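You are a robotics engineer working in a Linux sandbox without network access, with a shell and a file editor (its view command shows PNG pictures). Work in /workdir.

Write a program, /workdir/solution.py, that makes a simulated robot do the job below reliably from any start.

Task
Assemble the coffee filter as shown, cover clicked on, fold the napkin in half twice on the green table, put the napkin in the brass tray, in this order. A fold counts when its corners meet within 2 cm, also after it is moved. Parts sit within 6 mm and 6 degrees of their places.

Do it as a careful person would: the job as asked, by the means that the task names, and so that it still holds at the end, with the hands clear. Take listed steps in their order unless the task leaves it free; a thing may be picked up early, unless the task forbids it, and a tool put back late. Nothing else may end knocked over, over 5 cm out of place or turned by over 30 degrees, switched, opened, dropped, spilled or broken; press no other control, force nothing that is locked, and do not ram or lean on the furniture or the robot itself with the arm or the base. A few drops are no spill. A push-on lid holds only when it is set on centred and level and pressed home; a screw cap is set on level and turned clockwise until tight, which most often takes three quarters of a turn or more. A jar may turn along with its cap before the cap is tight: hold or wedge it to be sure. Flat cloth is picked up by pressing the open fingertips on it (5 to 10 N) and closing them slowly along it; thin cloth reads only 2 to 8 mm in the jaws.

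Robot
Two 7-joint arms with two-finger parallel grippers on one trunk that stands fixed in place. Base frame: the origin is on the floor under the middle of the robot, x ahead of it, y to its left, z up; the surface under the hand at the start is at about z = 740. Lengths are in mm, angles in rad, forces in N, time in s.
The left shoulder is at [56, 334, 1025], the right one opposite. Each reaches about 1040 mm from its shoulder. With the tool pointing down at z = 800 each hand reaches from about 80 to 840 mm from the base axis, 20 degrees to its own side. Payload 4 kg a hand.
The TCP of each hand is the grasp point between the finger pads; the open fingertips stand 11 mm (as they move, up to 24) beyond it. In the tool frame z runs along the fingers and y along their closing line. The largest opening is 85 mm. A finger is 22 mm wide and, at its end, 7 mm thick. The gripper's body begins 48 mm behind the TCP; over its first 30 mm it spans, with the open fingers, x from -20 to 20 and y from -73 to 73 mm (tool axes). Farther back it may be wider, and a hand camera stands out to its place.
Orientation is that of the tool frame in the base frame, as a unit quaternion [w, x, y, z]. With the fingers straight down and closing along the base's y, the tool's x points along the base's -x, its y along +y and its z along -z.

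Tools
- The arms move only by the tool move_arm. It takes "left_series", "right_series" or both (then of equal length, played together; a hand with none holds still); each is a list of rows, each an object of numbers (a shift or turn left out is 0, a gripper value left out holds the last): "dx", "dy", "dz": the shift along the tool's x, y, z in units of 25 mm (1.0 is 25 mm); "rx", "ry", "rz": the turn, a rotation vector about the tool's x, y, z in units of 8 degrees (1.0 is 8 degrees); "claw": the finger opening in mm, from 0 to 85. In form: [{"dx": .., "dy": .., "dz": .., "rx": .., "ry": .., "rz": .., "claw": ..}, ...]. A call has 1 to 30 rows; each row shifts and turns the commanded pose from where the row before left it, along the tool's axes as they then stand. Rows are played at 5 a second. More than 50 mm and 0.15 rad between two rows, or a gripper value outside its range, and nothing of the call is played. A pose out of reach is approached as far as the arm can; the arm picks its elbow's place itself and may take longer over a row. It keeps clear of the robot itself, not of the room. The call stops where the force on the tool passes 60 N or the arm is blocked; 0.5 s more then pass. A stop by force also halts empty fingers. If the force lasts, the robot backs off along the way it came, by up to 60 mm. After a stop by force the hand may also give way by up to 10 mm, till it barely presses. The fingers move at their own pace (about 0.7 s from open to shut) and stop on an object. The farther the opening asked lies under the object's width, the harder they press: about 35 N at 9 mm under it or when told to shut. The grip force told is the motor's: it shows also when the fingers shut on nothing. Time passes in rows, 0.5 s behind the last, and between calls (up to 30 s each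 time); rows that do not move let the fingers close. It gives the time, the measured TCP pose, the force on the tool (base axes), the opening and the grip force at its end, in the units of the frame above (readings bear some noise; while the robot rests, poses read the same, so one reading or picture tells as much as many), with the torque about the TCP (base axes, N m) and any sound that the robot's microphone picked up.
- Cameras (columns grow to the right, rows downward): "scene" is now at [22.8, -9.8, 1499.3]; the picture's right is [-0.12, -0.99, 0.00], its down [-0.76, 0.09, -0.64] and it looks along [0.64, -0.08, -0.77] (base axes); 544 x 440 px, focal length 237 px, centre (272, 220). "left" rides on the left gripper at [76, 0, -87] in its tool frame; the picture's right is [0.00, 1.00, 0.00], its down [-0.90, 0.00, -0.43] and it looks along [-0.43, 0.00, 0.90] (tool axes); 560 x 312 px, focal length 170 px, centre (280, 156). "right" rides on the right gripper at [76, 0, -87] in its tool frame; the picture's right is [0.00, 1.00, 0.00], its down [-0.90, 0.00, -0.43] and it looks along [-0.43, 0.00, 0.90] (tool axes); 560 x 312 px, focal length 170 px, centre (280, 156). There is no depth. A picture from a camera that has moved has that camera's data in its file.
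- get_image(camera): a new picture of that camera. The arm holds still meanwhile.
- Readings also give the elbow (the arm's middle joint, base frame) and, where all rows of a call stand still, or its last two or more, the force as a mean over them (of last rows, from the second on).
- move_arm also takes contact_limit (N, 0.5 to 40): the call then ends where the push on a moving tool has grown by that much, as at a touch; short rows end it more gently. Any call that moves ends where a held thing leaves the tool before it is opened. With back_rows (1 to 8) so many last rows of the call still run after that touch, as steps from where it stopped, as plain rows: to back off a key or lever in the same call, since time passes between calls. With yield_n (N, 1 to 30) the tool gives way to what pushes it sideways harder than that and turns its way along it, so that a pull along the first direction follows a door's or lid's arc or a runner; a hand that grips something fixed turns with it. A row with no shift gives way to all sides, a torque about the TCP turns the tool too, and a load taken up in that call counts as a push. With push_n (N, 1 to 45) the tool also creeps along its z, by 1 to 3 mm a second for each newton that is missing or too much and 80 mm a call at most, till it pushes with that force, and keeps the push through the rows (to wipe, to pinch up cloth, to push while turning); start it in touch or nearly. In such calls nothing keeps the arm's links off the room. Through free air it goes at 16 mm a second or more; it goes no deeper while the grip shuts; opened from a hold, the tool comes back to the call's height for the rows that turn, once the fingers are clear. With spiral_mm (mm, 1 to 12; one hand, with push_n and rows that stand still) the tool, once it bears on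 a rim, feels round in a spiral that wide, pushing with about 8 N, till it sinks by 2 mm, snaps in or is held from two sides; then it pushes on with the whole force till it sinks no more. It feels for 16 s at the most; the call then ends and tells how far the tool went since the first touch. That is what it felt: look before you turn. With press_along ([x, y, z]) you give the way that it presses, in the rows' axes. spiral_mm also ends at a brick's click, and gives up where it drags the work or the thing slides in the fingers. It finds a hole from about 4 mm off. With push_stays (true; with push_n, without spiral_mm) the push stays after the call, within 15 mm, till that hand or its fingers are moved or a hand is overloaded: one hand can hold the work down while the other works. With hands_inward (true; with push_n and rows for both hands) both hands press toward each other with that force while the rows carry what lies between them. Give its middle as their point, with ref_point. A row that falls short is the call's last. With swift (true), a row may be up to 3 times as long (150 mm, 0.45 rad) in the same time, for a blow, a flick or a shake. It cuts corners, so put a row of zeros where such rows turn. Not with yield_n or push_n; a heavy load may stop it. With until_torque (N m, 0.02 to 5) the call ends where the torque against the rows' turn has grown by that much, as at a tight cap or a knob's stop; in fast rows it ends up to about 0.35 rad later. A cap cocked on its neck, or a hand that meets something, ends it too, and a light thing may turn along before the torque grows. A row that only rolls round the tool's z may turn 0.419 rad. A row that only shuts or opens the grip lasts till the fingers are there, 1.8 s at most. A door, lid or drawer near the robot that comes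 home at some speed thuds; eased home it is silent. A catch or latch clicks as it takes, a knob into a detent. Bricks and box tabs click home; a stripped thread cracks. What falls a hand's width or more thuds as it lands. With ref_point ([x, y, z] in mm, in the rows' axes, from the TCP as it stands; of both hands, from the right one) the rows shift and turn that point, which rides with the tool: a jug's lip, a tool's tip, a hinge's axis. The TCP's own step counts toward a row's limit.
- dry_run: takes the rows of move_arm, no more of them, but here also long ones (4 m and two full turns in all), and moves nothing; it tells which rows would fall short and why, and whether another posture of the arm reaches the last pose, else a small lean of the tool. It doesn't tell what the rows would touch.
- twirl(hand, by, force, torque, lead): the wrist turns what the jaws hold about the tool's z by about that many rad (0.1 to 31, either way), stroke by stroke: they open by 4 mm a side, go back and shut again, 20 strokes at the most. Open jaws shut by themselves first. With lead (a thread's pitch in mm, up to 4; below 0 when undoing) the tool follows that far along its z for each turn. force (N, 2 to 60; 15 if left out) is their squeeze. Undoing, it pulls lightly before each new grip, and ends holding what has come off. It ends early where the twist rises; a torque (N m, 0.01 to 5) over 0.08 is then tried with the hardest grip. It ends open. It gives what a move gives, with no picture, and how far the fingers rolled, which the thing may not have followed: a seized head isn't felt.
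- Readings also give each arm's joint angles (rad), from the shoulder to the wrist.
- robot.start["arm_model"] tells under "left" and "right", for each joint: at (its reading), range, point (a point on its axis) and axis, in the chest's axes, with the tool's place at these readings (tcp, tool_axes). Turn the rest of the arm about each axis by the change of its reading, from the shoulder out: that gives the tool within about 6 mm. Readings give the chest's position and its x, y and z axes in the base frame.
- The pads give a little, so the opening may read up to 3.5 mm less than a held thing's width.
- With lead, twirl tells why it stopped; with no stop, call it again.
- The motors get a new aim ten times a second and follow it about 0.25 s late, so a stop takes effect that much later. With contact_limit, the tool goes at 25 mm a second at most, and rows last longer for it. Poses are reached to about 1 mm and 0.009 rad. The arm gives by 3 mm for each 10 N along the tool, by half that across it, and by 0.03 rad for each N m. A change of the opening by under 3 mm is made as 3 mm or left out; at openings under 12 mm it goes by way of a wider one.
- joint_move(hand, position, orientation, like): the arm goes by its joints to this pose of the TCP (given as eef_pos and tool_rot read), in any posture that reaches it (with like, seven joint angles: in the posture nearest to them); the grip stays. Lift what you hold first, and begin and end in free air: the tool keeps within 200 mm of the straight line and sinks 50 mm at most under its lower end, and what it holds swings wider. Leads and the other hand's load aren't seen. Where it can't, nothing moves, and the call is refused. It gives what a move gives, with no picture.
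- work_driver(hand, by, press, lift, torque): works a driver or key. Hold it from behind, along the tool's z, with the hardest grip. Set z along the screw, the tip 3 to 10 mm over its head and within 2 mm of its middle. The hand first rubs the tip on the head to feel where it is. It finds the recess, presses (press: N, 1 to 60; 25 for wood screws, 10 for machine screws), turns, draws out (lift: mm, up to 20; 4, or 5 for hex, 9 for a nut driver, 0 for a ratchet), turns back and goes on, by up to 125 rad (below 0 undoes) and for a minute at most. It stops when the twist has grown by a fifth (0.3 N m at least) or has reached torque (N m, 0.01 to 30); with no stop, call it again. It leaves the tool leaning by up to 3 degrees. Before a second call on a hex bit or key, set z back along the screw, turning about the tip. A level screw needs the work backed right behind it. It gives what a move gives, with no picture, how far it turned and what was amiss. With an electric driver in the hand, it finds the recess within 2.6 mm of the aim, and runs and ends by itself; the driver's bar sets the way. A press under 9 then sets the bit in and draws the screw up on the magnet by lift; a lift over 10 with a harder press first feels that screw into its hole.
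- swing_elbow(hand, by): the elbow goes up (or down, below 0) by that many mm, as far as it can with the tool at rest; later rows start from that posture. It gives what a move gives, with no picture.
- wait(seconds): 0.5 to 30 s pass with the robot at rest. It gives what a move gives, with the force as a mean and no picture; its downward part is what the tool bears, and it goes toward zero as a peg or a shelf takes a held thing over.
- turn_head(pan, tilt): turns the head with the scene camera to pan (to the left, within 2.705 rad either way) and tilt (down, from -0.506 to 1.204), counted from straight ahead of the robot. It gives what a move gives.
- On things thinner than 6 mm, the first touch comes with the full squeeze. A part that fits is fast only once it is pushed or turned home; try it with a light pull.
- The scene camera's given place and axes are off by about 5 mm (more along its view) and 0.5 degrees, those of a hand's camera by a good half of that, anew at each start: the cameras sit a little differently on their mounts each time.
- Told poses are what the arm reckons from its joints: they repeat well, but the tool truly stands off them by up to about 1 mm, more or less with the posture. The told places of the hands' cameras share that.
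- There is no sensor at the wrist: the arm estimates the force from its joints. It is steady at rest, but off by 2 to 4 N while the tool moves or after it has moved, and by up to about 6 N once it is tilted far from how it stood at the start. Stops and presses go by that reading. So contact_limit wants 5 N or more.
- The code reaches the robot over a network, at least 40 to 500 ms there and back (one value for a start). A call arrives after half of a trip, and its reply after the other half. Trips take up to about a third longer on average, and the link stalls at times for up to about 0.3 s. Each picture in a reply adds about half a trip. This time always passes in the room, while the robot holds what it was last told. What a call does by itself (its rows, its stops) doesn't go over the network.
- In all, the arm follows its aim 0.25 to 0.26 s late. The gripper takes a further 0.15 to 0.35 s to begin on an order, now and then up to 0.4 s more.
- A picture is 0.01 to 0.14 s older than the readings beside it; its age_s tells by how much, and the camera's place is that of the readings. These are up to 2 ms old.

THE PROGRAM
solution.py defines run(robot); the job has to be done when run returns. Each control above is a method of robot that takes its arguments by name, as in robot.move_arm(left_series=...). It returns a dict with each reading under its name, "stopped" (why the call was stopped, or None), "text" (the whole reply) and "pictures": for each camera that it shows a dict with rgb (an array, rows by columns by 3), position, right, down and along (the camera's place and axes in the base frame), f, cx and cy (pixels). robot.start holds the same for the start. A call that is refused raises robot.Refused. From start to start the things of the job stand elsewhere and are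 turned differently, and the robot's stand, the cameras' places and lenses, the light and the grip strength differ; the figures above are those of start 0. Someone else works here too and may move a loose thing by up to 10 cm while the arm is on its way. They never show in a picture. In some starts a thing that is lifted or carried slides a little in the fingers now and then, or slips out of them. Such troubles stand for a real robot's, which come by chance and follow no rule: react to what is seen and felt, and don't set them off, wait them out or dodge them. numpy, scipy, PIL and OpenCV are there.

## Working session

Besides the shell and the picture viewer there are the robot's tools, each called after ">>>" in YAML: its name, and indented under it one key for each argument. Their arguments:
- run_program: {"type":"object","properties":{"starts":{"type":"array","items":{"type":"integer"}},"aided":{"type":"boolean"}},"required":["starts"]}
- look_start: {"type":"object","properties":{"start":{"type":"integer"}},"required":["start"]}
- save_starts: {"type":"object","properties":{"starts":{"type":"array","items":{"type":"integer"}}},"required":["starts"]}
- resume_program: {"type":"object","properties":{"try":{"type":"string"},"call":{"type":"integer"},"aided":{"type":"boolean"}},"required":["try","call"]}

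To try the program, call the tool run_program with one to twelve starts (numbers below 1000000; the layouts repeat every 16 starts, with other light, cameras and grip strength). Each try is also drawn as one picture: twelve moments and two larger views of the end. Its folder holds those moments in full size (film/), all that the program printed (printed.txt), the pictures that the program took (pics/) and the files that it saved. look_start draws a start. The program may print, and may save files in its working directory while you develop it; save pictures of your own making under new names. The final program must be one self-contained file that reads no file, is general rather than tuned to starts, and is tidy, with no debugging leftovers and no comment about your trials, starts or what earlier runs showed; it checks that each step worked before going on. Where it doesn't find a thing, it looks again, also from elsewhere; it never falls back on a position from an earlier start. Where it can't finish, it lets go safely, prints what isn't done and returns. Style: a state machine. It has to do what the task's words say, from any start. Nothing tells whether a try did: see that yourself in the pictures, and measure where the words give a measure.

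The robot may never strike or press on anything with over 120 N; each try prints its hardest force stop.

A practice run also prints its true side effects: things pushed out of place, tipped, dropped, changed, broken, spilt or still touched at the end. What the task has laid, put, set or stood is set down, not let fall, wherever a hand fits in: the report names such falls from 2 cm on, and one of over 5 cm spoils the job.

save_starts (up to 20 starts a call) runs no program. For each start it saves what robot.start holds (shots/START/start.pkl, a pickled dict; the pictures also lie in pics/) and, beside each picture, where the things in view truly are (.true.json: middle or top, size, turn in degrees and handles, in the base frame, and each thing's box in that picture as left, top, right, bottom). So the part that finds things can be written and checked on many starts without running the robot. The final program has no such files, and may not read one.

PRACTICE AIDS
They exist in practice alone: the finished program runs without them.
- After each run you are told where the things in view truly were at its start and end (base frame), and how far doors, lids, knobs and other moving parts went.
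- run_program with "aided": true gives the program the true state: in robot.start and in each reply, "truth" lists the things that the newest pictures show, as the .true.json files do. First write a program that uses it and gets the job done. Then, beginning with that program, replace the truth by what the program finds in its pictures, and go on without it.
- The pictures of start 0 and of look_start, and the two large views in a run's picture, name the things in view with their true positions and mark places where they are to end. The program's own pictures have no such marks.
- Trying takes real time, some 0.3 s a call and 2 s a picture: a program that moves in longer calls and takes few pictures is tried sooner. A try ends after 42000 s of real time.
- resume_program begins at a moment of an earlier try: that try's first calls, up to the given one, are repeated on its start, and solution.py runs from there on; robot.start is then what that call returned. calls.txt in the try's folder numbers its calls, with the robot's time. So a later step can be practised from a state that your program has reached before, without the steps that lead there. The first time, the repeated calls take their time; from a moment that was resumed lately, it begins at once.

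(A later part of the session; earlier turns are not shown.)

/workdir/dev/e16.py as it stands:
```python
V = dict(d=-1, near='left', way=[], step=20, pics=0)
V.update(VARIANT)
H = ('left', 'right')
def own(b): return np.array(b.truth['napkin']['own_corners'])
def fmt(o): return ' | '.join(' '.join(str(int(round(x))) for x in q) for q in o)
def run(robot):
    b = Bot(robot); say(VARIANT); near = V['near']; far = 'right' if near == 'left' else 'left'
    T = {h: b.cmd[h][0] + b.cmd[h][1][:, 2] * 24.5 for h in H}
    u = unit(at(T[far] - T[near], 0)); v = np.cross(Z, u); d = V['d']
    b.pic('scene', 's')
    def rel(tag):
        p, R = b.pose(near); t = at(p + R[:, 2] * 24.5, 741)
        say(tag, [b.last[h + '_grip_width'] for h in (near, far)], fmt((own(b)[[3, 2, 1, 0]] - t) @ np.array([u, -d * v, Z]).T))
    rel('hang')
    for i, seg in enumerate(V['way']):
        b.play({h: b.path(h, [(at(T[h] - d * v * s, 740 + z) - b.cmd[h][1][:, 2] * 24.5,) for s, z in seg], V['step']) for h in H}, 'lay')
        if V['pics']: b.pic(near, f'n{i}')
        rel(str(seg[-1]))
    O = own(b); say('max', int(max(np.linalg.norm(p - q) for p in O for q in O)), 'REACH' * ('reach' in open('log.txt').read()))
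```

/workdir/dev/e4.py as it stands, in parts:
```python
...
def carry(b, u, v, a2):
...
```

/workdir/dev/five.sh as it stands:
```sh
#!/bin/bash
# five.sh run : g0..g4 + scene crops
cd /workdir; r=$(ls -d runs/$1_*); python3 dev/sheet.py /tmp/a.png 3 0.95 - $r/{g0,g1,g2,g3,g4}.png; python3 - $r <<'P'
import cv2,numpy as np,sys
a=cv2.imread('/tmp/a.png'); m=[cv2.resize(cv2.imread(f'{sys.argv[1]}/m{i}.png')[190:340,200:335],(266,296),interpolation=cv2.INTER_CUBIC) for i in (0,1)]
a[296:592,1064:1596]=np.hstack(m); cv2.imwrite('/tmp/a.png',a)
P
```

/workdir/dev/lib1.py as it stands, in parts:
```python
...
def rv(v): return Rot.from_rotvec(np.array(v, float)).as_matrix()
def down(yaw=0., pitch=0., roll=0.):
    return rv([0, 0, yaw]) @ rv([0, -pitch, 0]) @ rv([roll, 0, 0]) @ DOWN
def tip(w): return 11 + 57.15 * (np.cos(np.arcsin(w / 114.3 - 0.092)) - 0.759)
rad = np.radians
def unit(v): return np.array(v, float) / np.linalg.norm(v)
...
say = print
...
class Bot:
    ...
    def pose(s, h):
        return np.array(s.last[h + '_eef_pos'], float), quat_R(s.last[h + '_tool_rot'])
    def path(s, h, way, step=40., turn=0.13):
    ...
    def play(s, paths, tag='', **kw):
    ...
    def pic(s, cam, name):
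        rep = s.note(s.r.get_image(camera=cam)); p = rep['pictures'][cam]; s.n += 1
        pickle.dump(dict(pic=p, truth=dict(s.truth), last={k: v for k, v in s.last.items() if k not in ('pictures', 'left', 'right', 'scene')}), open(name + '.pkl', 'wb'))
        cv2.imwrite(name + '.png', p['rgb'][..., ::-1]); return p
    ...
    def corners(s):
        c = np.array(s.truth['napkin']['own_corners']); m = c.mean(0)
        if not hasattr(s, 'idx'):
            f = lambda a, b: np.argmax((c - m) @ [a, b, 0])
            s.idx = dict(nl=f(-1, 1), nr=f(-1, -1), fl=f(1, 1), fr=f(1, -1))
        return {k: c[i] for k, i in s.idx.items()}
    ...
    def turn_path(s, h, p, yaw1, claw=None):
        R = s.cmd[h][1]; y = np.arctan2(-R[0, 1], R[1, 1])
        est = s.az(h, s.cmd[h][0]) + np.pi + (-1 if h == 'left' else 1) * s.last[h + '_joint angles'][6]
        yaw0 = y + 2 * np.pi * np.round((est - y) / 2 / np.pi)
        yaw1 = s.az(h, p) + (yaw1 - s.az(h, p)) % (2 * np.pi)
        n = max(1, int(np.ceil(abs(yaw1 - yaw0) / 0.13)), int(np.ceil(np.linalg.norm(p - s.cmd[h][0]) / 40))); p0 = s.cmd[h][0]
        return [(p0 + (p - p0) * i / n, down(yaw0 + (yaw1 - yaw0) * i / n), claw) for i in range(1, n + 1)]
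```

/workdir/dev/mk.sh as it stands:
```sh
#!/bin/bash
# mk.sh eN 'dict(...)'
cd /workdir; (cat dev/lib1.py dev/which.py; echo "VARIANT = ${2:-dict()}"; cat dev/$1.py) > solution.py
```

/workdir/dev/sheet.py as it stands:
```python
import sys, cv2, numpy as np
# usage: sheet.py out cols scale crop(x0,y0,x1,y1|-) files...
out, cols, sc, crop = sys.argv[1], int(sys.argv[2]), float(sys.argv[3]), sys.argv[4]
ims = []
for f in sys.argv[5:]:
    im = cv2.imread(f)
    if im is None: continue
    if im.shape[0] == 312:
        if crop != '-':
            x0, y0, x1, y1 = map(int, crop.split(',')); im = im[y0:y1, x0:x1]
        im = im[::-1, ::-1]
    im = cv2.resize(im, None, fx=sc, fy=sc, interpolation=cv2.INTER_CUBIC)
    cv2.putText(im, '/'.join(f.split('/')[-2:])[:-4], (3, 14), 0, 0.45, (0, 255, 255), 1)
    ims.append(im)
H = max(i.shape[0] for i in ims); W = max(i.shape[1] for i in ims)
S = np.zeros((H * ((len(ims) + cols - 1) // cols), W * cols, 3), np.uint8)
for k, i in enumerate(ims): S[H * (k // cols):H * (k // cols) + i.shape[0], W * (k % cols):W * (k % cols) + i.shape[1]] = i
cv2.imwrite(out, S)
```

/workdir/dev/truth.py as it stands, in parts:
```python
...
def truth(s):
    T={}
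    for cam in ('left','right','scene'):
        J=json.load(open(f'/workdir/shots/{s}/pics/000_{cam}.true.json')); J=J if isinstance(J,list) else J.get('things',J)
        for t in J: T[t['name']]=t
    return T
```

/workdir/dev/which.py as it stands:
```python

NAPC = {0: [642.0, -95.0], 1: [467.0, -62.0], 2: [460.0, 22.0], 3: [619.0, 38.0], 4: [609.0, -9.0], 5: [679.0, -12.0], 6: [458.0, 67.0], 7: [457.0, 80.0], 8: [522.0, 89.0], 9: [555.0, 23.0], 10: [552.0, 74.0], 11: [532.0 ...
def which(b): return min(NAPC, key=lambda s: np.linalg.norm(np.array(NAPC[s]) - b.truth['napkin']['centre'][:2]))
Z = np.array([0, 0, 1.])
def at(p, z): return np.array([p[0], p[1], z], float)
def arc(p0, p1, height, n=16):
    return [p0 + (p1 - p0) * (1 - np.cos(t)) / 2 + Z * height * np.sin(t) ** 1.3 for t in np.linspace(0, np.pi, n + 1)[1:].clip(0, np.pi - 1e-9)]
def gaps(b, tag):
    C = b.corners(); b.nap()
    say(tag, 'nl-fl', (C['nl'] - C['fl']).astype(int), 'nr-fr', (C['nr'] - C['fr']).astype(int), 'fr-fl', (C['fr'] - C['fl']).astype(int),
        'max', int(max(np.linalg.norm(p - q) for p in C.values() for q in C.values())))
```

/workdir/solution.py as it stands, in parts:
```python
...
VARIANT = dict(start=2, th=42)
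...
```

View /tmp/a.png

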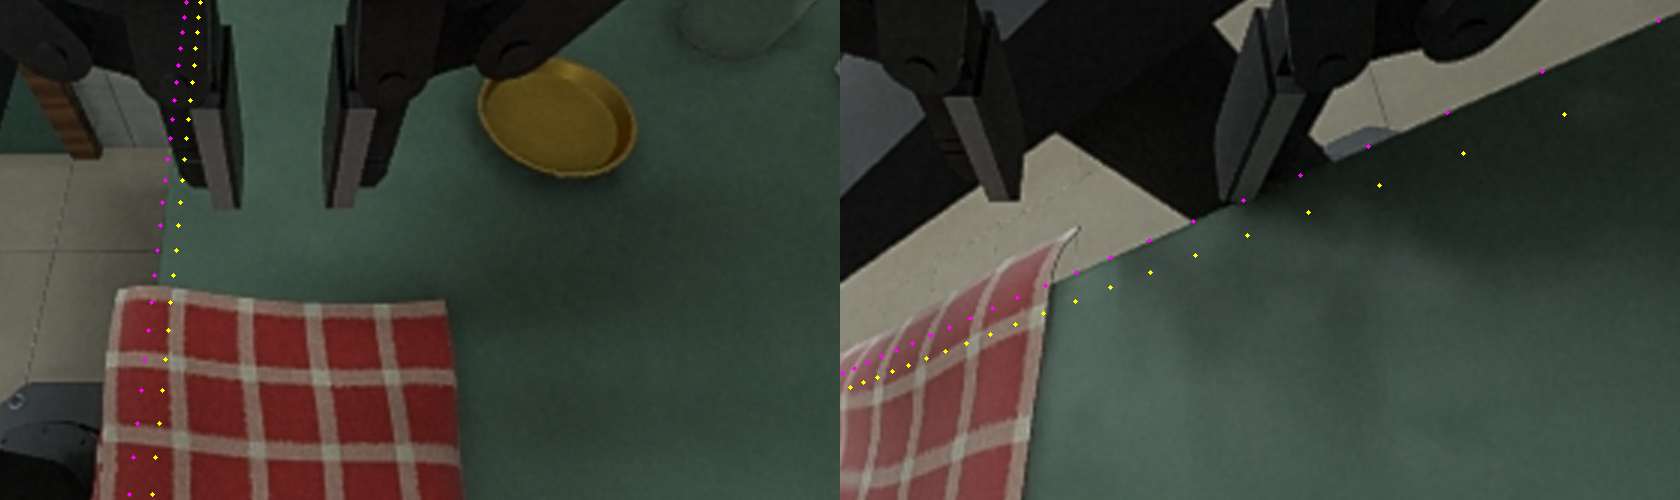

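```bash
cd /workdir; sed -i "s/- 342.5/- 352.5/; s/xe - 15/xe - 14/g; s/over=32/over=24/" dev/e17.py; dev/mk.sh e17 "dict(start=2, th=45)"
```

```text
(no output)
```

>>> resume_program:
  try: "037_start11"
  call: 9
  aided: true

```text
start 11: the program ran to its end; ended at 54 s after 16 calls; force stops 0; side effects: cf napkin on the floor; picture: runs/039_start11/film.png
truly, at the start (base frame, mm): drip saucer middle [534.0, 221.0, 746.0], turned -116.0 degrees; filter pot middle [665.0, 299.0, 770.0], turned 151.0 degrees; coffee chamber middle [536.0, 412.0, 773.0], turned -111.0 degrees; plunger middle [376.0, 403.0, 756.0], turned 156.0 degrees; filter cover middle [481.0, 330.0, 752.0], turned 94.0 degrees; napkin middle [532.0, -63.0, 740.0], its own corners [[359.0, 118.0, 741.0], [355.0, -225.0, 741.0], [696.0, -237.0, 741.0], [701.0, 107.0, 741.0]], 100% lying open; green table top [662.0, -50.0, 740.0], turned -90.0 degrees; tray top [555.0, -387.0, 744.0], turned -105.0 degrees; leaflet middle [835.0, 66.0, 873.0], turned -86.0 degrees; brass tray middle [555.0, -387.0, 751.0], turned -105.0 degrees; coffee beaker middle [830.0, -300.0, 775.0], turned 90.0 degrees
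truly, at the end (base frame, mm): drip saucer middle [534.0, 221.0, 746.0], turned -116.0 degrees; coffee chamber middle [536.0, 412.0, 773.0], turned -111.0 degrees; plunger middle [376.0, 403.0, 756.0], turned 156.0 degrees; filter cover middle [481.0, 330.0, 752.0], turned 94.0 degrees; napkin middle [282.0, -129.0, 18.0], its own corners [[139.0, -188.0, 2.0], [224.0, -98.0, 14.0], [366.0, -149.0, 1.0], [225.0, -70.0, 58.0]], 21% lying open; green table top [662.0, -50.0, 740.0], turned -90.0 degrees; tray top [555.0, -387.0, 744.0], turned -105.0 degrees; brass tray middle [555.0, -387.0, 751.0], turned -105.0 degrees; coffee beaker middle [830.0, -300.0, 775.0], turned 90.0 degrees; leaflet middle [835.0, 66.0, 873.0], turned -86.0 degrees; cooling bowl middle [820.0, -420.0, 759.0], turned 90.0 degrees
{'start': 2, 'th': 45}
grip  #7 [10.8, 20.1] -8 10 3 | -10 -315 -14 | -4 -325 -12 | -6 8 2 max 335 top 17.0 
held  #13 [10.8, 20.1] -1 24 30 | 19 -37 -8 | 22 -33 1 | 19 -37 -259 max 296 top 41.0 
done  #16 [60.5, 20.1] -148 45 -738 | -63 135 -726 | 79 84 -739 | -62 163 -682 max 230 top -673.0
```

```bash
cd /workdir; dev/five.sh 039
```

```text
(no output)
```

View /tmp/a.png

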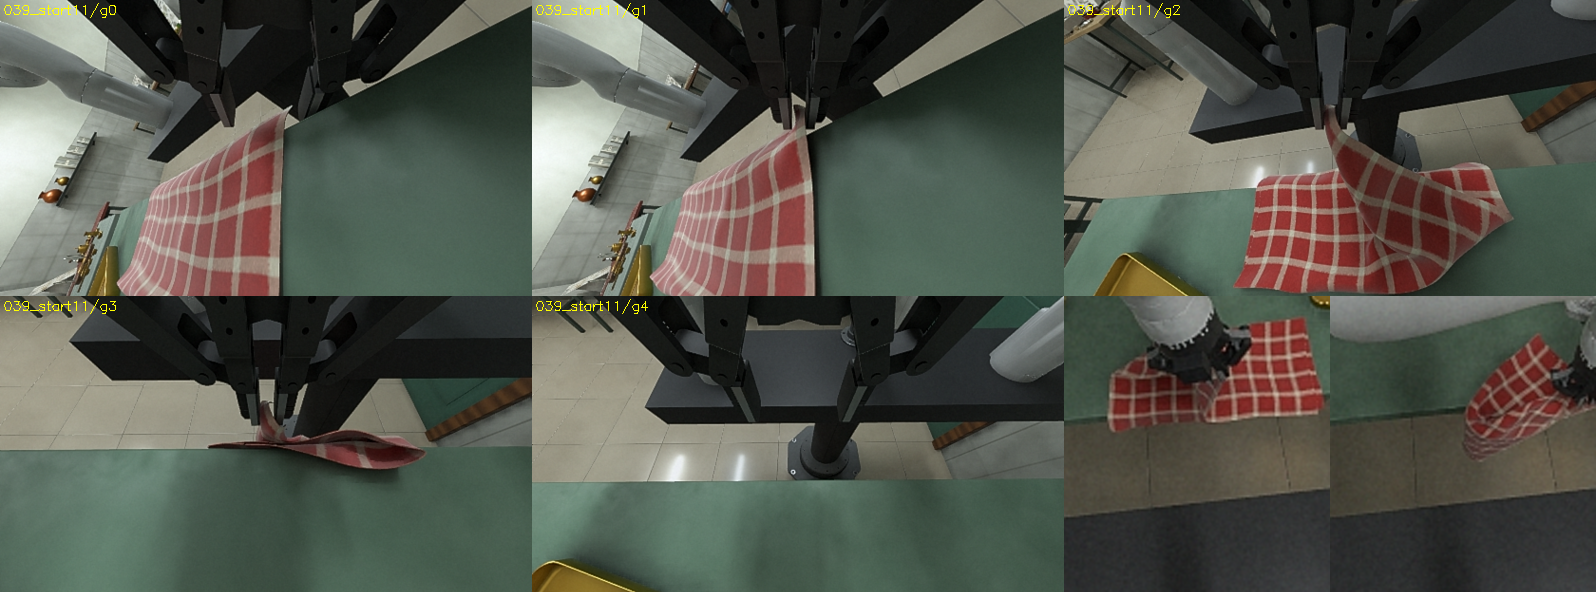

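```bash
cd /workdir; grep -E 'shut|flip| in ' runs/039_start11/log.txt | cut -c1-150;  python3 dev/sheet.py /tmp/a.png 4 4 230,150,330,240 runs/039_start11/g[0-3].png
```

```text
#4 39.5 in left at [294.7 113.7 755.9] err [-0.9  0.5  0.6] 0.6deg F [0.3, 0.3, -1.2] w 50.5 g 0.0
#6 42.6 shut left at [294.3 113.7 755.9] err [-1.3  0.5  0.6] 0.2deg F [-0.4, -1.6, -0.4] w 10.8 g 19.6
#8 45.3 flip left at [294.5 -51.8 898.2] err [-0.2  1.1 -0.4] 0.3deg F [1.8, -2.2, 1.3] w 10.8 g 19.0
#11 48.9 flip left at [ 292.5 -214.7  785.9] err [-1.2  0.3 -0.6] 0.1deg F [1.3, -1.7, -0.5] w 10.8 g 19.3
```

View /tmp/a.png

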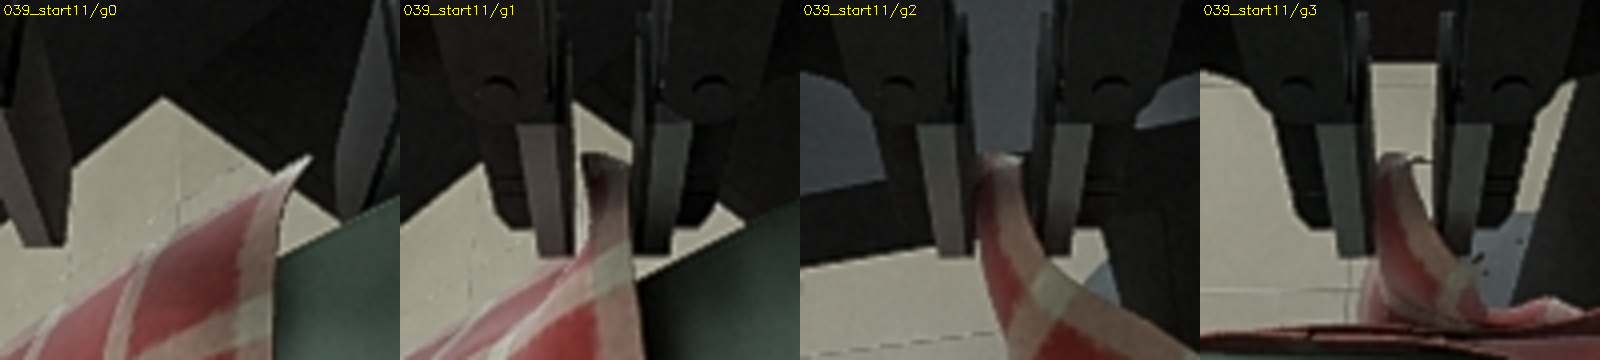

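```bash
cd /workdir; for r in runs/01[4-9]_* runs/02[0-8]_*; do echo "$r $(head -1 $r/printed.txt | cut -c1-60)"; grep -E '^(hang|done|laid)' $r/printed.txt | cut -c1-110; done
```

```text
runs/014_start11 {'w0': 56, 'push': 8, 'inn': 14, 'inf': 14}
hang  [(3.1, 7), (3.1, 20)] [[6, 15, -153], [-4, 10, -156], [5, 7, -156], [-15, 46, -104]] 941.0
laid  [(3.1, 7), (3.1, 20)] [[-1, 147, -14], [-13, 147, -14], [2, 139, -15], [0, 114, -11]] 782.0
done  [(24.5, 0), (24.5, 0)] [[-3, 67, -109], [-15, 67, -109], [-1, 59, -110], [-8, 37, -107]] 781.0
runs/015_start11 {'w0': 56, 'push': 8, 'inn': 14, 'inf': 14}
hang  [(2.8, 20), (3.1, 20)] [[6, 6, -156], [-2, -4, -156], [8, -11, -155], [-22, 29, -104]] 953.0
laid  [(2.8, 20), (3.1, 20)] [[-5, 154, -14], [-18, 150, -15], [-2, 142, -15], [-28, 120, -13]] 779.0
done  [(23.9, 0), (23.9, 0)] [[-5, 72, -108], [-18, 68, -109], [-2, 60, -109], [-32, 41, -107]] 772.0
runs/016_start12 {'w0': 56, 'push': 8, 'inn': 14, 'inf': 14}
hang  [(2.0, 10), (2.4, 31)] [[-6, -10, -157], [8, -12, -156], [21, -9, -153], [12, 4, -135]] 945.0
laid  [(2.0, 11), (2.4, 31)] [[-17, 151, -13], [-8, 144, -15], [12, 138, -15], [7, 131, -13]] 772.0
done  [(24.0, 0), (24.4, 0)] [[-15, 72, -107], [-7, 64, -109], [14, 58, -109], [8, 52, -107]] 769.0
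runs/017_start9 {'w0': 56, 'push': 8, 'inn': 14, 'inf': 14}
hang  [(0.0, 24), (3.1, 3)] [[38, -17, -147], [41, -25, -142], [38, -20, -146], [32, -14, -130]] 944.0
laid  [(0.0, 23), (3.1, 4)] [[75, 128, -11], [58, 130, -11], [58, 123, -11], [74, 107, -11]] 770.0
done  [(24.1, 0), (24.5, 0)] [[75, 48, -106], [58, 50, -106], [58, 42, -106], [77, 30, -106]] 766.0
runs/018_start11 {'shake': 70}
hang  [3.1, 3.7] -2 16 -157 | -4 1 -157 | -3 -3 -154 | 6 13 -138
laid  [3.1, 3.7] -19 -151 -13 | -5 -153 -13 | 2 -154 -13 | -8 -126 -13
done  [24.5, 23.6] -19 -71 -107 | -5 -73 -107 | 2 -75 -107 | -8 -46 -107
runs/019_start12 {'ten': 8}
hang  [2.0, 2.0] -17 18 -160 | -3 2 -159 | 14 1 -153 | -11 16 -144
laid  [2.0, 2.0] -10 -119 -13 | 5 -151 -13 | 21 -149 -13 | -14 -123 -12
done  [24.0, 24.0] -12 -37 -107 | 6 -70 -107 | 21 -68 -107 | -14 -42 -106
runs/020_start11 {}
hang  [2.8, 4.0] 20 21 -157 | 12 7 -157 | 26 -7 -151 | 25 17 -138
laid  [2.8, 4.3] 18 153 -13 | 6 147 -14 | 20 135 -14 | 23 135 -12
done  [23.6, 24.5] 19 73 -107 | 6 67 -108 | 20 55 -108 | 24 56 -106
runs/021_start12 {}
hang  [6.8, 2.8] 18 -1 -154 | 24 -9 -154 | 52 -9 -139 | 31 -1 -139
laid  [6.8, 2.8] 15 147 -14 | 12 143 -14 | 48 117 -14 | 28 137 -14
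done  [24.0, 24.0] 15 67 -108 | 11 64 -108 | 49 37 -108 | 28 59 -108
runs/022_start11 {'w0': 82, 'lean': 10}
hang  [3.1, 3.1] -27 7 -170 | 15 3 -139 | 18 2 -140 | 10 11 -136
laid  [3.1, 3.1] -31 166 -15 | 9 127 -15 | 15 125 -15 | 6 136 -13
done  [24.5, 24.5] -30 87 -109 | 10 47 -109 | 15 45 -109 | 7 56 -107
runs/023_start11 {'w0': 40, 'lean': 7}
hang  [1.9, 1.9] -79 29 -182 | -120 -70 -182 | 15 -13 -156 | 26 -1 -155
laid  [1.9, 1.9] -139 211 -13 | -102 79 -13 | 16 144 -13 | 31 152 -12
done  [23.9, 23.9] -139 133 -108 | -102 -1 -108 | 16 64 -108 | 31 73 -107
runs/024_start11 {}
hang  [2.8, 2.5] 4 4 -154 | 5 -5 -155 | -16 -4 -131 | -10 3 -154
done  [23.9, 23.9] -2 71 -129 | 4 68 -129 | -20 30 -129 | -18 72 -129
runs/024_start12 {}
hang  [0.4, 1.6] 109 42 -186 | 164 -60 -186 | 18 -25 -166 | 3 -4 -170
done  [23.6, 23.6] 175 129 -131 | 189 49 -131 | 34 15 -131 | 8 87 -131
runs/024_start9 {}
hang  [2.4, 2.0] 13 6 -157 | 5 -10 -159 | -10 -1 -140 | -4 6 -155
done  [23.5, 24.1] 8 72 -129 | 9 40 -129 | -7 39 -129 | -10 73 -129
runs/025_start11 {'start': 2, 'dv': 5}
hang  [1.6, 12.7] 121 13 -185 | 115 -44 -185 | -1 -5 -150 | 14 6 -156
done  [23.6, 23.6] 106 78 -102 | 105 68 -129 | -11 33 -129 | 6 57 -129
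runs/026_start11 {'start': 2, 'dv': 2, 'w0': 46}
hang  [2.5, 1.9] 200 11 -186 | 160 -90 -186 | -4 -29 -145 | -13 9 -154
done  [24.5, 23.9] 210 98 -130 | 166 -27 -130 | 11 19 -130 | -20 49 -130
runs/027_start11 {'start': 2, 'dv': 2, 'w0': 46, 'edge': -8}
hang  [2.5, 1.9] 182 17 -185 | 147 -91 -185 | -7 -8 -153 | -22 15 -154
done  [24.5, 23.9] 192 109 -129 | 140 -11 -129 | -7 41 -129 | -26 55 -129
runs/028_start11 {'start': 2, 'edge': 7}
hang  [4.0, 1.9] 6 8 -158 | 14 0 -159 | 2 3 -142 | -4 10 -154
done  [23.9, 23.9] 0 57 -128 | 13 57 -128 | -2 31 -128 | -9 56 -128
```

```bash
cd /workdir; cat > dev/cl.py <<'E'
H = ('left', 'right'); sg = dict(left=1, right=-1); X = np.array([1., 0, 0]); Y = np.array([0, 1., 0])
def pinch(b, g, W0, push=8, lay=1, rate=5.5):
    b.play({h: b.path(h, [(at(g[h], 740 + 1.5 * lay + k + 11 * abs(b.cmd[h][1][2, 0])) - b.cmd[h][1][:, 2] * tip(W0),) for k in (12, 5, 1.5)]) for h in g}, 'down')
    ws = [W0] * 3 + list(np.linspace(W0, 13, int((W0 - 13) / rate) + 2)[1:]) + [0]
    b.play({h: [(*b.cmd[h], w) for w in ws] for h in g}, 'pinch', push_n=push)
    for h in g: b.cmd[h] = (at(b.cmd[h][0], b.pose(h)[0][2] - 4.5), b.cmd[h][1])
def own(b): return np.array(b.truth['napkin']['own_corners'])
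def fmt(o): return ' | '.join(' '.join(str(int(round(x))) for x in q) for q in o)
def tp(p, R, w=None): return (np.array(p, float) - R[:, 2] * 24.5, R, w)
def edge(b): return b.truth['green table']['top'][0] - 352.5
def spread(b): O = own(b); return int(max(np.linalg.norm(p - q) for p in O for q in O))
def rel(b, tag, o=None, A=np.eye(3)):
    O = own(b); o = np.array([edge(b), 0, 740]) if o is None else o
    say(f'{tag:5} #{b.n}', [b.last[h + '_grip_width'] for h in H], fmt((O - o) @ A.T), 'max', spread(b), 'top', int(b.truth['napkin']['top_z'] - 740), 'REACH' * ('reach' in open('log.txt').read()))
def fold1(b):
    C = b.corners(); u = unit(at(C['fr'] + C['fl'] - C['nr'] - C['nl'], 0)); v = np.cross(Z, u); a = np.arctan2(u[1], u[0])
    N = dict(left='nl', right='nr'); F = dict(left='fl', right='fr'); W0 = 56; xe = edge(b); c = sum(C.values()) / 4
    off = {h: sg[h] * (171.5 - V['ins'][h == 'right']) for h in H}
    g = {h: c + off[h] * v + u * V['du'][h == 'right'] for h in H}; yc = c[1] + V['shift']
    b.play({h: b.turn_path(h, at(g[h], 850), a + sg[h] * rad(90), W0) for h in H}, 'to')
    pinch(b, g, W0)
    R = {h: down(sg[h] * rad(90)) for h in H}
    def way(h, pts): return [tp([xe + s, yc + off[h], 740 + z], R[h]) for s, z in pts]
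    b.play({h: b.path(h, [(at(g[h], 805),), (at(g[h], 942),)] + way(h, [(-25, 185), (-25, 125)]), 25) for h in H}, 'lift')
    e = 160 + V['margin']
    b.play({h: b.path(h, way(h, [(40, 95), (e - 35, 20), (e, 12)]), 20) for h in H}, 'lay')
    b.play({h: [(*b.cmd[h], 20)] for h in H}, 'open')
    b.play({h: b.path(h, [(b.cmd[h][0] + Z * 40,), (b.cmd[h][0] + Z * 120 - X * 80,)], 25) for h in H}, 'up')
    b.pic('left', 'f1'); O = own(b); say('fold1', b.n, 'T-B', fmt([O[0] - O[3], O[1] - O[2]]), 'edge', int(O[:, 0].mean() - xe), 'top', int(b.truth['napkin']['top_z'] - 740))
E
cat > dev/e18.py <<'E'
V = dict(ins=(22, 22), du=(0, 0), shift=0, margin=40)
V.update(VARIANT)
def run(robot):
    b = Bot(robot); say(VARIANT); fold1(b)
E
sed -i 's#dev/which.py;#dev/which.py dev/cl.py;#' dev/mk.sh; dev/mk.sh e18 "dict(ins=(66,22), du=(5,-4))"
```

```text
(no output)
```

>>> run_program:
  starts: [11,9]
  aided: true

```text
start 11: the program ran to its end; ended at 32 s after 9 calls; force stops 0; side effects: none; picture: runs/040_start11/film.png
truly, at the start (base frame, mm): drip saucer middle [534.0, 221.0, 746.0], turned -116.0 degrees; filter pot middle [665.0, 299.0, 770.0], turned 151.0 degrees; coffee chamber middle [536.0, 412.0, 773.0], turned -111.0 degrees; plunger middle [376.0, 403.0, 756.0], turned 156.0 degrees; filter cover middle [481.0, 330.0, 752.0], turned 94.0 degrees; napkin middle [532.0, -63.0, 740.0], its own corners [[359.0, 118.0, 741.0], [355.0, -225.0, 741.0], [696.0, -237.0, 741.0], [701.0, 107.0, 741.0]], 100% lying open; green table top [662.0, -50.0, 740.0], turned -90.0 degrees; tray top [555.0, -387.0, 744.0], turned -105.0 degrees; leaflet middle [835.0, 66.0, 873.0], turned -86.0 degrees; brass tray middle [555.0, -387.0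, 751.0], turned -105.0 degrees; coffee beaker middle [830.0, -300.0, 775.0], turned 90.0 degrees
truly, at the end (base frame, mm): drip saucer middle [534.0, 221.0, 746.0], turned -116.0 degrees; filter pot middle [665.0, 299.0, 770.0], turned 151.0 degrees; coffee chamber middle [536.0, 412.0, 773.0], turned -111.0 degrees; plunger middle [376.0, 403.0, 756.0], turned 156.0 degrees; filter cover middle [481.0, 330.0, 752.0], turned 94.0 degrees; napkin middle [440.0, -62.0, 742.0], its own corners [[352.0, 115.0, 741.0], [357.0, -230.0, 741.0], [363.0, -233.0, 741.0], [364.0, 108.0, 741.0]], 53% lying open; green table top [662.0, -50.0, 740.0], turned -90.0 degrees; tray top [555.0, -387.0, 744.0], turned -105.0 degrees; brass tray middle [555.0, -387.0, 751.0], turned -105.0 degrees; leaflet middle [835.0, 66.0, 873.0], turned -86.0 degrees; coffee beaker middle [830.0, -300.0, 775.0], turned 90.0 degrees
{'ins': (66, 22), 'du': (5, -4)}
fold1 9 T-B -12 7 0 | -6 3 0 edge 49 top 20

start 9: the program ran to its end; ended at 32 s after 9 calls; force stops 0; side effects: none; picture: runs/040_start9/film.png
truly, at the start (base frame, mm): drip saucer middle [650.0, 302.0, 746.0], turned 10.0 degrees; filter pot middle [634.0, 467.0, 770.0], turned 102.0 degrees; coffee chamber middle [385.0, 354.0, 773.0], turned 152.0 degrees; plunger middle [542.0, 271.0, 756.0], turned -29.0 degrees; filter cover middle [418.0, 506.0, 752.0], turned -131.0 degrees; napkin middle [555.0, 23.0, 740.0], its own corners [[371.0, 192.0, 741.0], [389.0, -150.0, 741.0], [730.0, -139.0, 741.0], [712.0, 203.0, 741.0]], 100% lying open; green table top [662.0, 50.0, 740.0], turned -90.0 degrees; tray top [460.0, -294.0, 744.0], turned -91.0 degrees; brass tray middle [460.0,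 -294.0, 751.0], turned -91.0 degrees; leaflet middle [832.0, 348.0, 873.0], turned -89.0 degrees
truly, at the end (base frame, mm): drip saucer middle [650.0, 302.0, 746.0], turned 10.0 degrees; filter pot middle [634.0, 467.0, 770.0], turned 102.0 degrees; coffee chamber middle [385.0, 354.0, 773.0], turned 152.0 degrees; plunger middle [542.0, 271.0, 756.0], turned -29.0 degrees; filter cover middle [418.0, 506.0, 752.0], turned -131.0 degrees; napkin middle [440.0, 23.0, 742.0], its own corners [[354.0, 201.0, 741.0], [357.0, -143.0, 741.0], [364.0, -149.0, 741.0], [366.0, 194.0, 741.0]], 52% lying open; green table top [662.0, 50.0, 740.0], turned -90.0 degrees; tray top [460.0, -294.0, 744.0], turned -91.0 degrees; brass tray middle [460.0, -294.0, 751.0], turned -91.0 degrees; coffee beaker middle [830.0, -200.0, 775.0], turned 90.0 degrees
{'ins': (66, 22), 'du': (5, -4)}
fold1 9 T-B -12 7 0 | -7 6 0 edge 50 top 20
```

```bash
cd /workdir; sed -i "s/for h in H}, 'lay')/for h in H}, 'lay', **V.get('kw', {}))/" dev/e16.py; dev/mk.sh e16 "dict(step=150, kw=dict(swift=True), way=[[(40,178),(130,140),(220,70),(270,25),(290,16)]])"
```

```text
(no output)
```

>>> resume_program:
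  try: "032_start11"
  call: 18
  aided: true

```text
start 11: the program ran to its end; ended at 52 s after 2 calls; force stops 0; side effects: cf napkin is still touched; picture: runs/041_start11/film.png
truly, at the start (base frame, mm): drip saucer middle [534.0, 221.0, 746.0], turned -116.0 degrees; filter pot middle [665.0, 299.0, 770.0], turned 151.0 degrees; coffee chamber middle [536.0, 412.0, 773.0], turned -111.0 degrees; plunger middle [376.0, 403.0, 756.0], turned 156.0 degrees; filter cover middle [481.0, 330.0, 752.0], turned 94.0 degrees; napkin middle [532.0, -63.0, 740.0], its own corners [[359.0, 118.0, 741.0], [355.0, -225.0, 741.0], [696.0, -237.0, 741.0], [701.0, 107.0, 741.0]], 100% lying open; green table top [662.0, -50.0, 740.0], turned -90.0 degrees; tray top [555.0, -387.0, 744.0], turned -105.0 degrees; leaflet middle [835.0, 66.0, 873.0], turned -86.0 degrees; brass tray middle [555.0, -387.0, 751.0], turned -105.0 degrees; coffee beaker middle [830.0, -300.0, 775.0], turned 90.0 degrees
truly, at the end (base frame, mm): drip saucer middle [534.0, 221.0, 746.0], turned -116.0 degrees; filter pot middle [665.0, 299.0, 770.0], turned 151.0 degrees; coffee chamber middle [536.0, 412.0, 773.0], turned -111.0 degrees; plunger middle [376.0, 403.0, 756.0], turned 156.0 degrees; filter cover middle [481.0, 330.0, 752.0], turned 94.0 degrees; napkin middle [475.0, 51.0, 749.0], its own corners [[397.0, -23.0, 741.0], [412.0, -47.0, 741.0], [394.0, -38.0, 741.0], [418.0, -32.0, 741.0]], 25% lying open; green table top [662.0, -50.0, 740.0], turned -90.0 degrees; tray top [555.0, -387.0, 744.0], turned -105.0 degrees; leaflet middle [835.0, 66.0, 873.0], turned -86.0 degrees
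{'step': 150, 'kw': {'swift': True}, 'way': [[(40, 178), (130, 140), (220, 70), (270, 25), (290, 16)]]}
hang [0.9, 1.9] 19 35 26 | 8 -18 31 | 12 -17 35 | 17 40 24
(290, 16) [0.9, 1.9] 34 -146 0 | 10 -153 0 | 28 -161 0 | 13 -138 0
max 28
```

```bash
cd /workdir
cat > dev/e19.py <<'E'
V = dict(start=1, stop=9, ang=15, yR=-25, over=30, th=50, off=22, deep=22, rise=16, w=60, lowz=-28)
V.update(VARIANT)
def fold1x(b):
    C = b.corners(); u = unit(at(C['fr'] + C['fl'] - C['nr'] - C['nl'], 0)); v = np.cross(Z, u); a = np.arctan2(u[1], u[0]); W0 = 56; xe = edge(b); c = sum(C.values()) / 4
    g = {h: c + sg[h] * 149.5 * v for h in H}
    b.play({h: b.turn_path(h, at(g[h], 850), a + rad(90), W0) for h in H}, 'to')
    pinch(b, g, W0)
    a1 = rad(90 - V['ang']); n = np.array([np.cos(a1), np.sin(a1), 0]); d = np.cross(n, Z)
    end = np.array([xe - V['over'], V['yR'], 740]) + n * 158 + d * 175.5; L = 230; c1 = end - n * L
    def pose(h, c, a, z): return tp(at(c + sg[h] * 149.5 * np.array([-np.sin(a), np.cos(a), 0]), 740 + z), down(a + rad(90)))
    b.play({h: b.path(h, [pose(h, c, a, 40), pose(h, c, a, 190)], 25) + [pose(h, c + (c1 - c) * t, a + (a1 - a) * t, 190) for t in (1 - np.cos(np.linspace(0, np.pi, 21)[1:])) / 2] for h in H}, 'lift')
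    b.play({h: b.path(h, [pose(h, c1 + n * s, a1, z) for s, z in [(0, 175), (15, 158), (55, 140), (200, 16), (L, 12)]], 20) for h in H}, 'lay')
    b.play({'right': [(*b.cmd['right'], 20)]}, 'open')
    b.play({'right': b.path('right', [(b.cmd['right'][0] + Z * 40,), (b.cmd['right'][0] + Z * 110 - n * 120,)], 25)}, 'up')
    b.pic('right', 'f1'); O = own(b); say('T-B', fmt(np.array([O[0] - O[3], O[1] - O[2]]) @ np.array([d, n]).T)); rel(b, 'fold1')
def face(b, K, tag):
    xe = edge(b); R = rv(rad(V['th']) * X) @ down(np.pi); w = V['w']; up = -R[:, 1] * np.sign(-R[2, 1])
    low = np.array([xe - V['off'], K[1] + V['deep'], 740 + V['lowz']])
    def pose(low, w): return (low + up * w / 2 - R[:, 2] * tip(w), R, w)
    b.play({'right': b.path('right', [(pose(low - Y * 60, w)[0] + Z * 70, R, w), pose(low - Y * 60, w)])}, 'lean')
    b.play({'right': b.path('right', [pose(low, w)], 20)}, 'in'); b.pic('right', tag + '0')
    low1 = at(low, 740 + V['rise']) + Y * V.get('push', 3)
    b.play({'right': b.path('right', [pose(low1, w)], 10)}, 'rise'); b.pic('right', tag + '1')
    b.play({'right': [pose(low1, x) for x in (50, 40, 30, 21, 13)] + [(pose(low1, 2)[0], R, 0)] + [(pose(low1, 2)[0], R, 0)] * 3}, 'shut'); b.pic('right', tag + '2'); rel(b, 'grip', low1)
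def run(robot):
    b = Bot(robot); say(VARIANT)
    if V['start'] > 1: b.pic('scene', 's')
    if V['start'] <= 1: fold1x(b)
    if V['start'] <= 2 <= V['stop']:
        face(b, own(b)[0], 'g')
        b.play({h: b.path(h, [(b.cmd[h][0] + Z * 60,)], 20) for h in H}, 'lift'); b.pic('right', 'g3'); rel(b, 'lift', b.cmd['right'][0] + b.cmd['right'][1][:, 2] * 24.5)
E
dev/mk.sh e19 "dict()"
```

```text
(no output)
```

>>> run_program:
  starts: [9]
  aided: true

```text
start 9: the program ran to its end; ended at 45 s after 18 calls; force stops 2, the hardest at 74 N; side effects: cf napkin is still touched; picture: runs/042_start9/film.png
truly, at the start (base frame, mm): drip saucer middle [650.0, 302.0, 746.0], turned 10.0 degrees; filter pot middle [634.0, 467.0, 770.0], turned 102.0 degrees; coffee chamber middle [385.0, 354.0, 773.0], turned 152.0 degrees; plunger middle [542.0, 271.0, 756.0], turned -29.0 degrees; filter cover middle [418.0, 506.0, 752.0], turned -131.0 degrees; napkin middle [555.0, 23.0, 740.0], its own corners [[371.0, 192.0, 741.0], [389.0, -150.0, 741.0], [730.0, -139.0, 741.0], [712.0, 203.0, 741.0]], 100% lying open; green table top [662.0, 50.0, 740.0], turned -90.0 degrees; tray top [460.0, -294.0, 744.0], turned -91.0 degrees; brass tray middle [460.0, -294.0, 751.0], turned -91.0 degrees; leaflet middle [832.0, 348.0, 873.0], turned -89.0 degrees
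truly, at the end (base frame, mm): drip saucer middle [650.0, 302.0, 746.0], turned 10.0 degrees; filter pot middle [634.0, 467.0, 770.0], turned 102.0 degrees; coffee chamber middle [385.0, 354.0, 773.0], turned 152.0 degrees; plunger middle [542.0, 271.0, 756.0], turned -29.0 degrees; filter cover middle [418.0, 506.0, 752.0], turned -131.0 degrees; napkin middle [497.0, 45.0, 753.0], its own corners [[303.0, 65.0, 742.0], [605.0, -98.0, 742.0], [616.0, -96.0, 741.0], [312.0, 64.0, 741.0]], 47% lying open; green table top [662.0, 50.0, 740.0], turned -90.0 degrees; brass tray middle [460.0, -294.0, 751.0], turned -91.0 degrees
{}
T-B -10 -3 | -9 -5
fold1 #9 [2.0, 20.1] 0 26 2 | 314 -112 2 | 324 -110 1 | 10 26 1 max 352 top 26 REACH
grip  #16 [2.0, 0.0] 22 -24 -14 | 336 -163 -14 | 346 -160 -15 | 30 -24 -15 max 352 top 26 REACH
lift  #18 [2.0, 0.0] 16 13 -75 | 318 -150 -75 | 328 -148 -76 | 24 12 -76 max 351 top 86 REACH
```

```bash
cd /workdir; python3 dev/sheet.py /tmp/a.png 4 2.4 200,110,360,240 runs/042_start9/g[0-3].png; grep -E '\|' runs/042_start9/log.txt | cut -c1-150
```

```text
    | left hand out of reach, approached as far as the arm can: row 24 (row 24: the arm would meet the other arm; sh
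    | stops so far: 1, the hardest at 74 N
    | stopped in row 11 (right hand): the force on the tool passed its limit at 74 N (the readings are from after th
    | stops so far: 2, the hardest at 74 N
    | stopped in row 3 (right hand): the force on the tool passed its limit at 73 N (the readings are from after the
    | stops so far: 2, the hardest at 74 N
    | stops so far: 2, the hardest at 74 N
    | stops so far: 2, the hardest at 74 N
```

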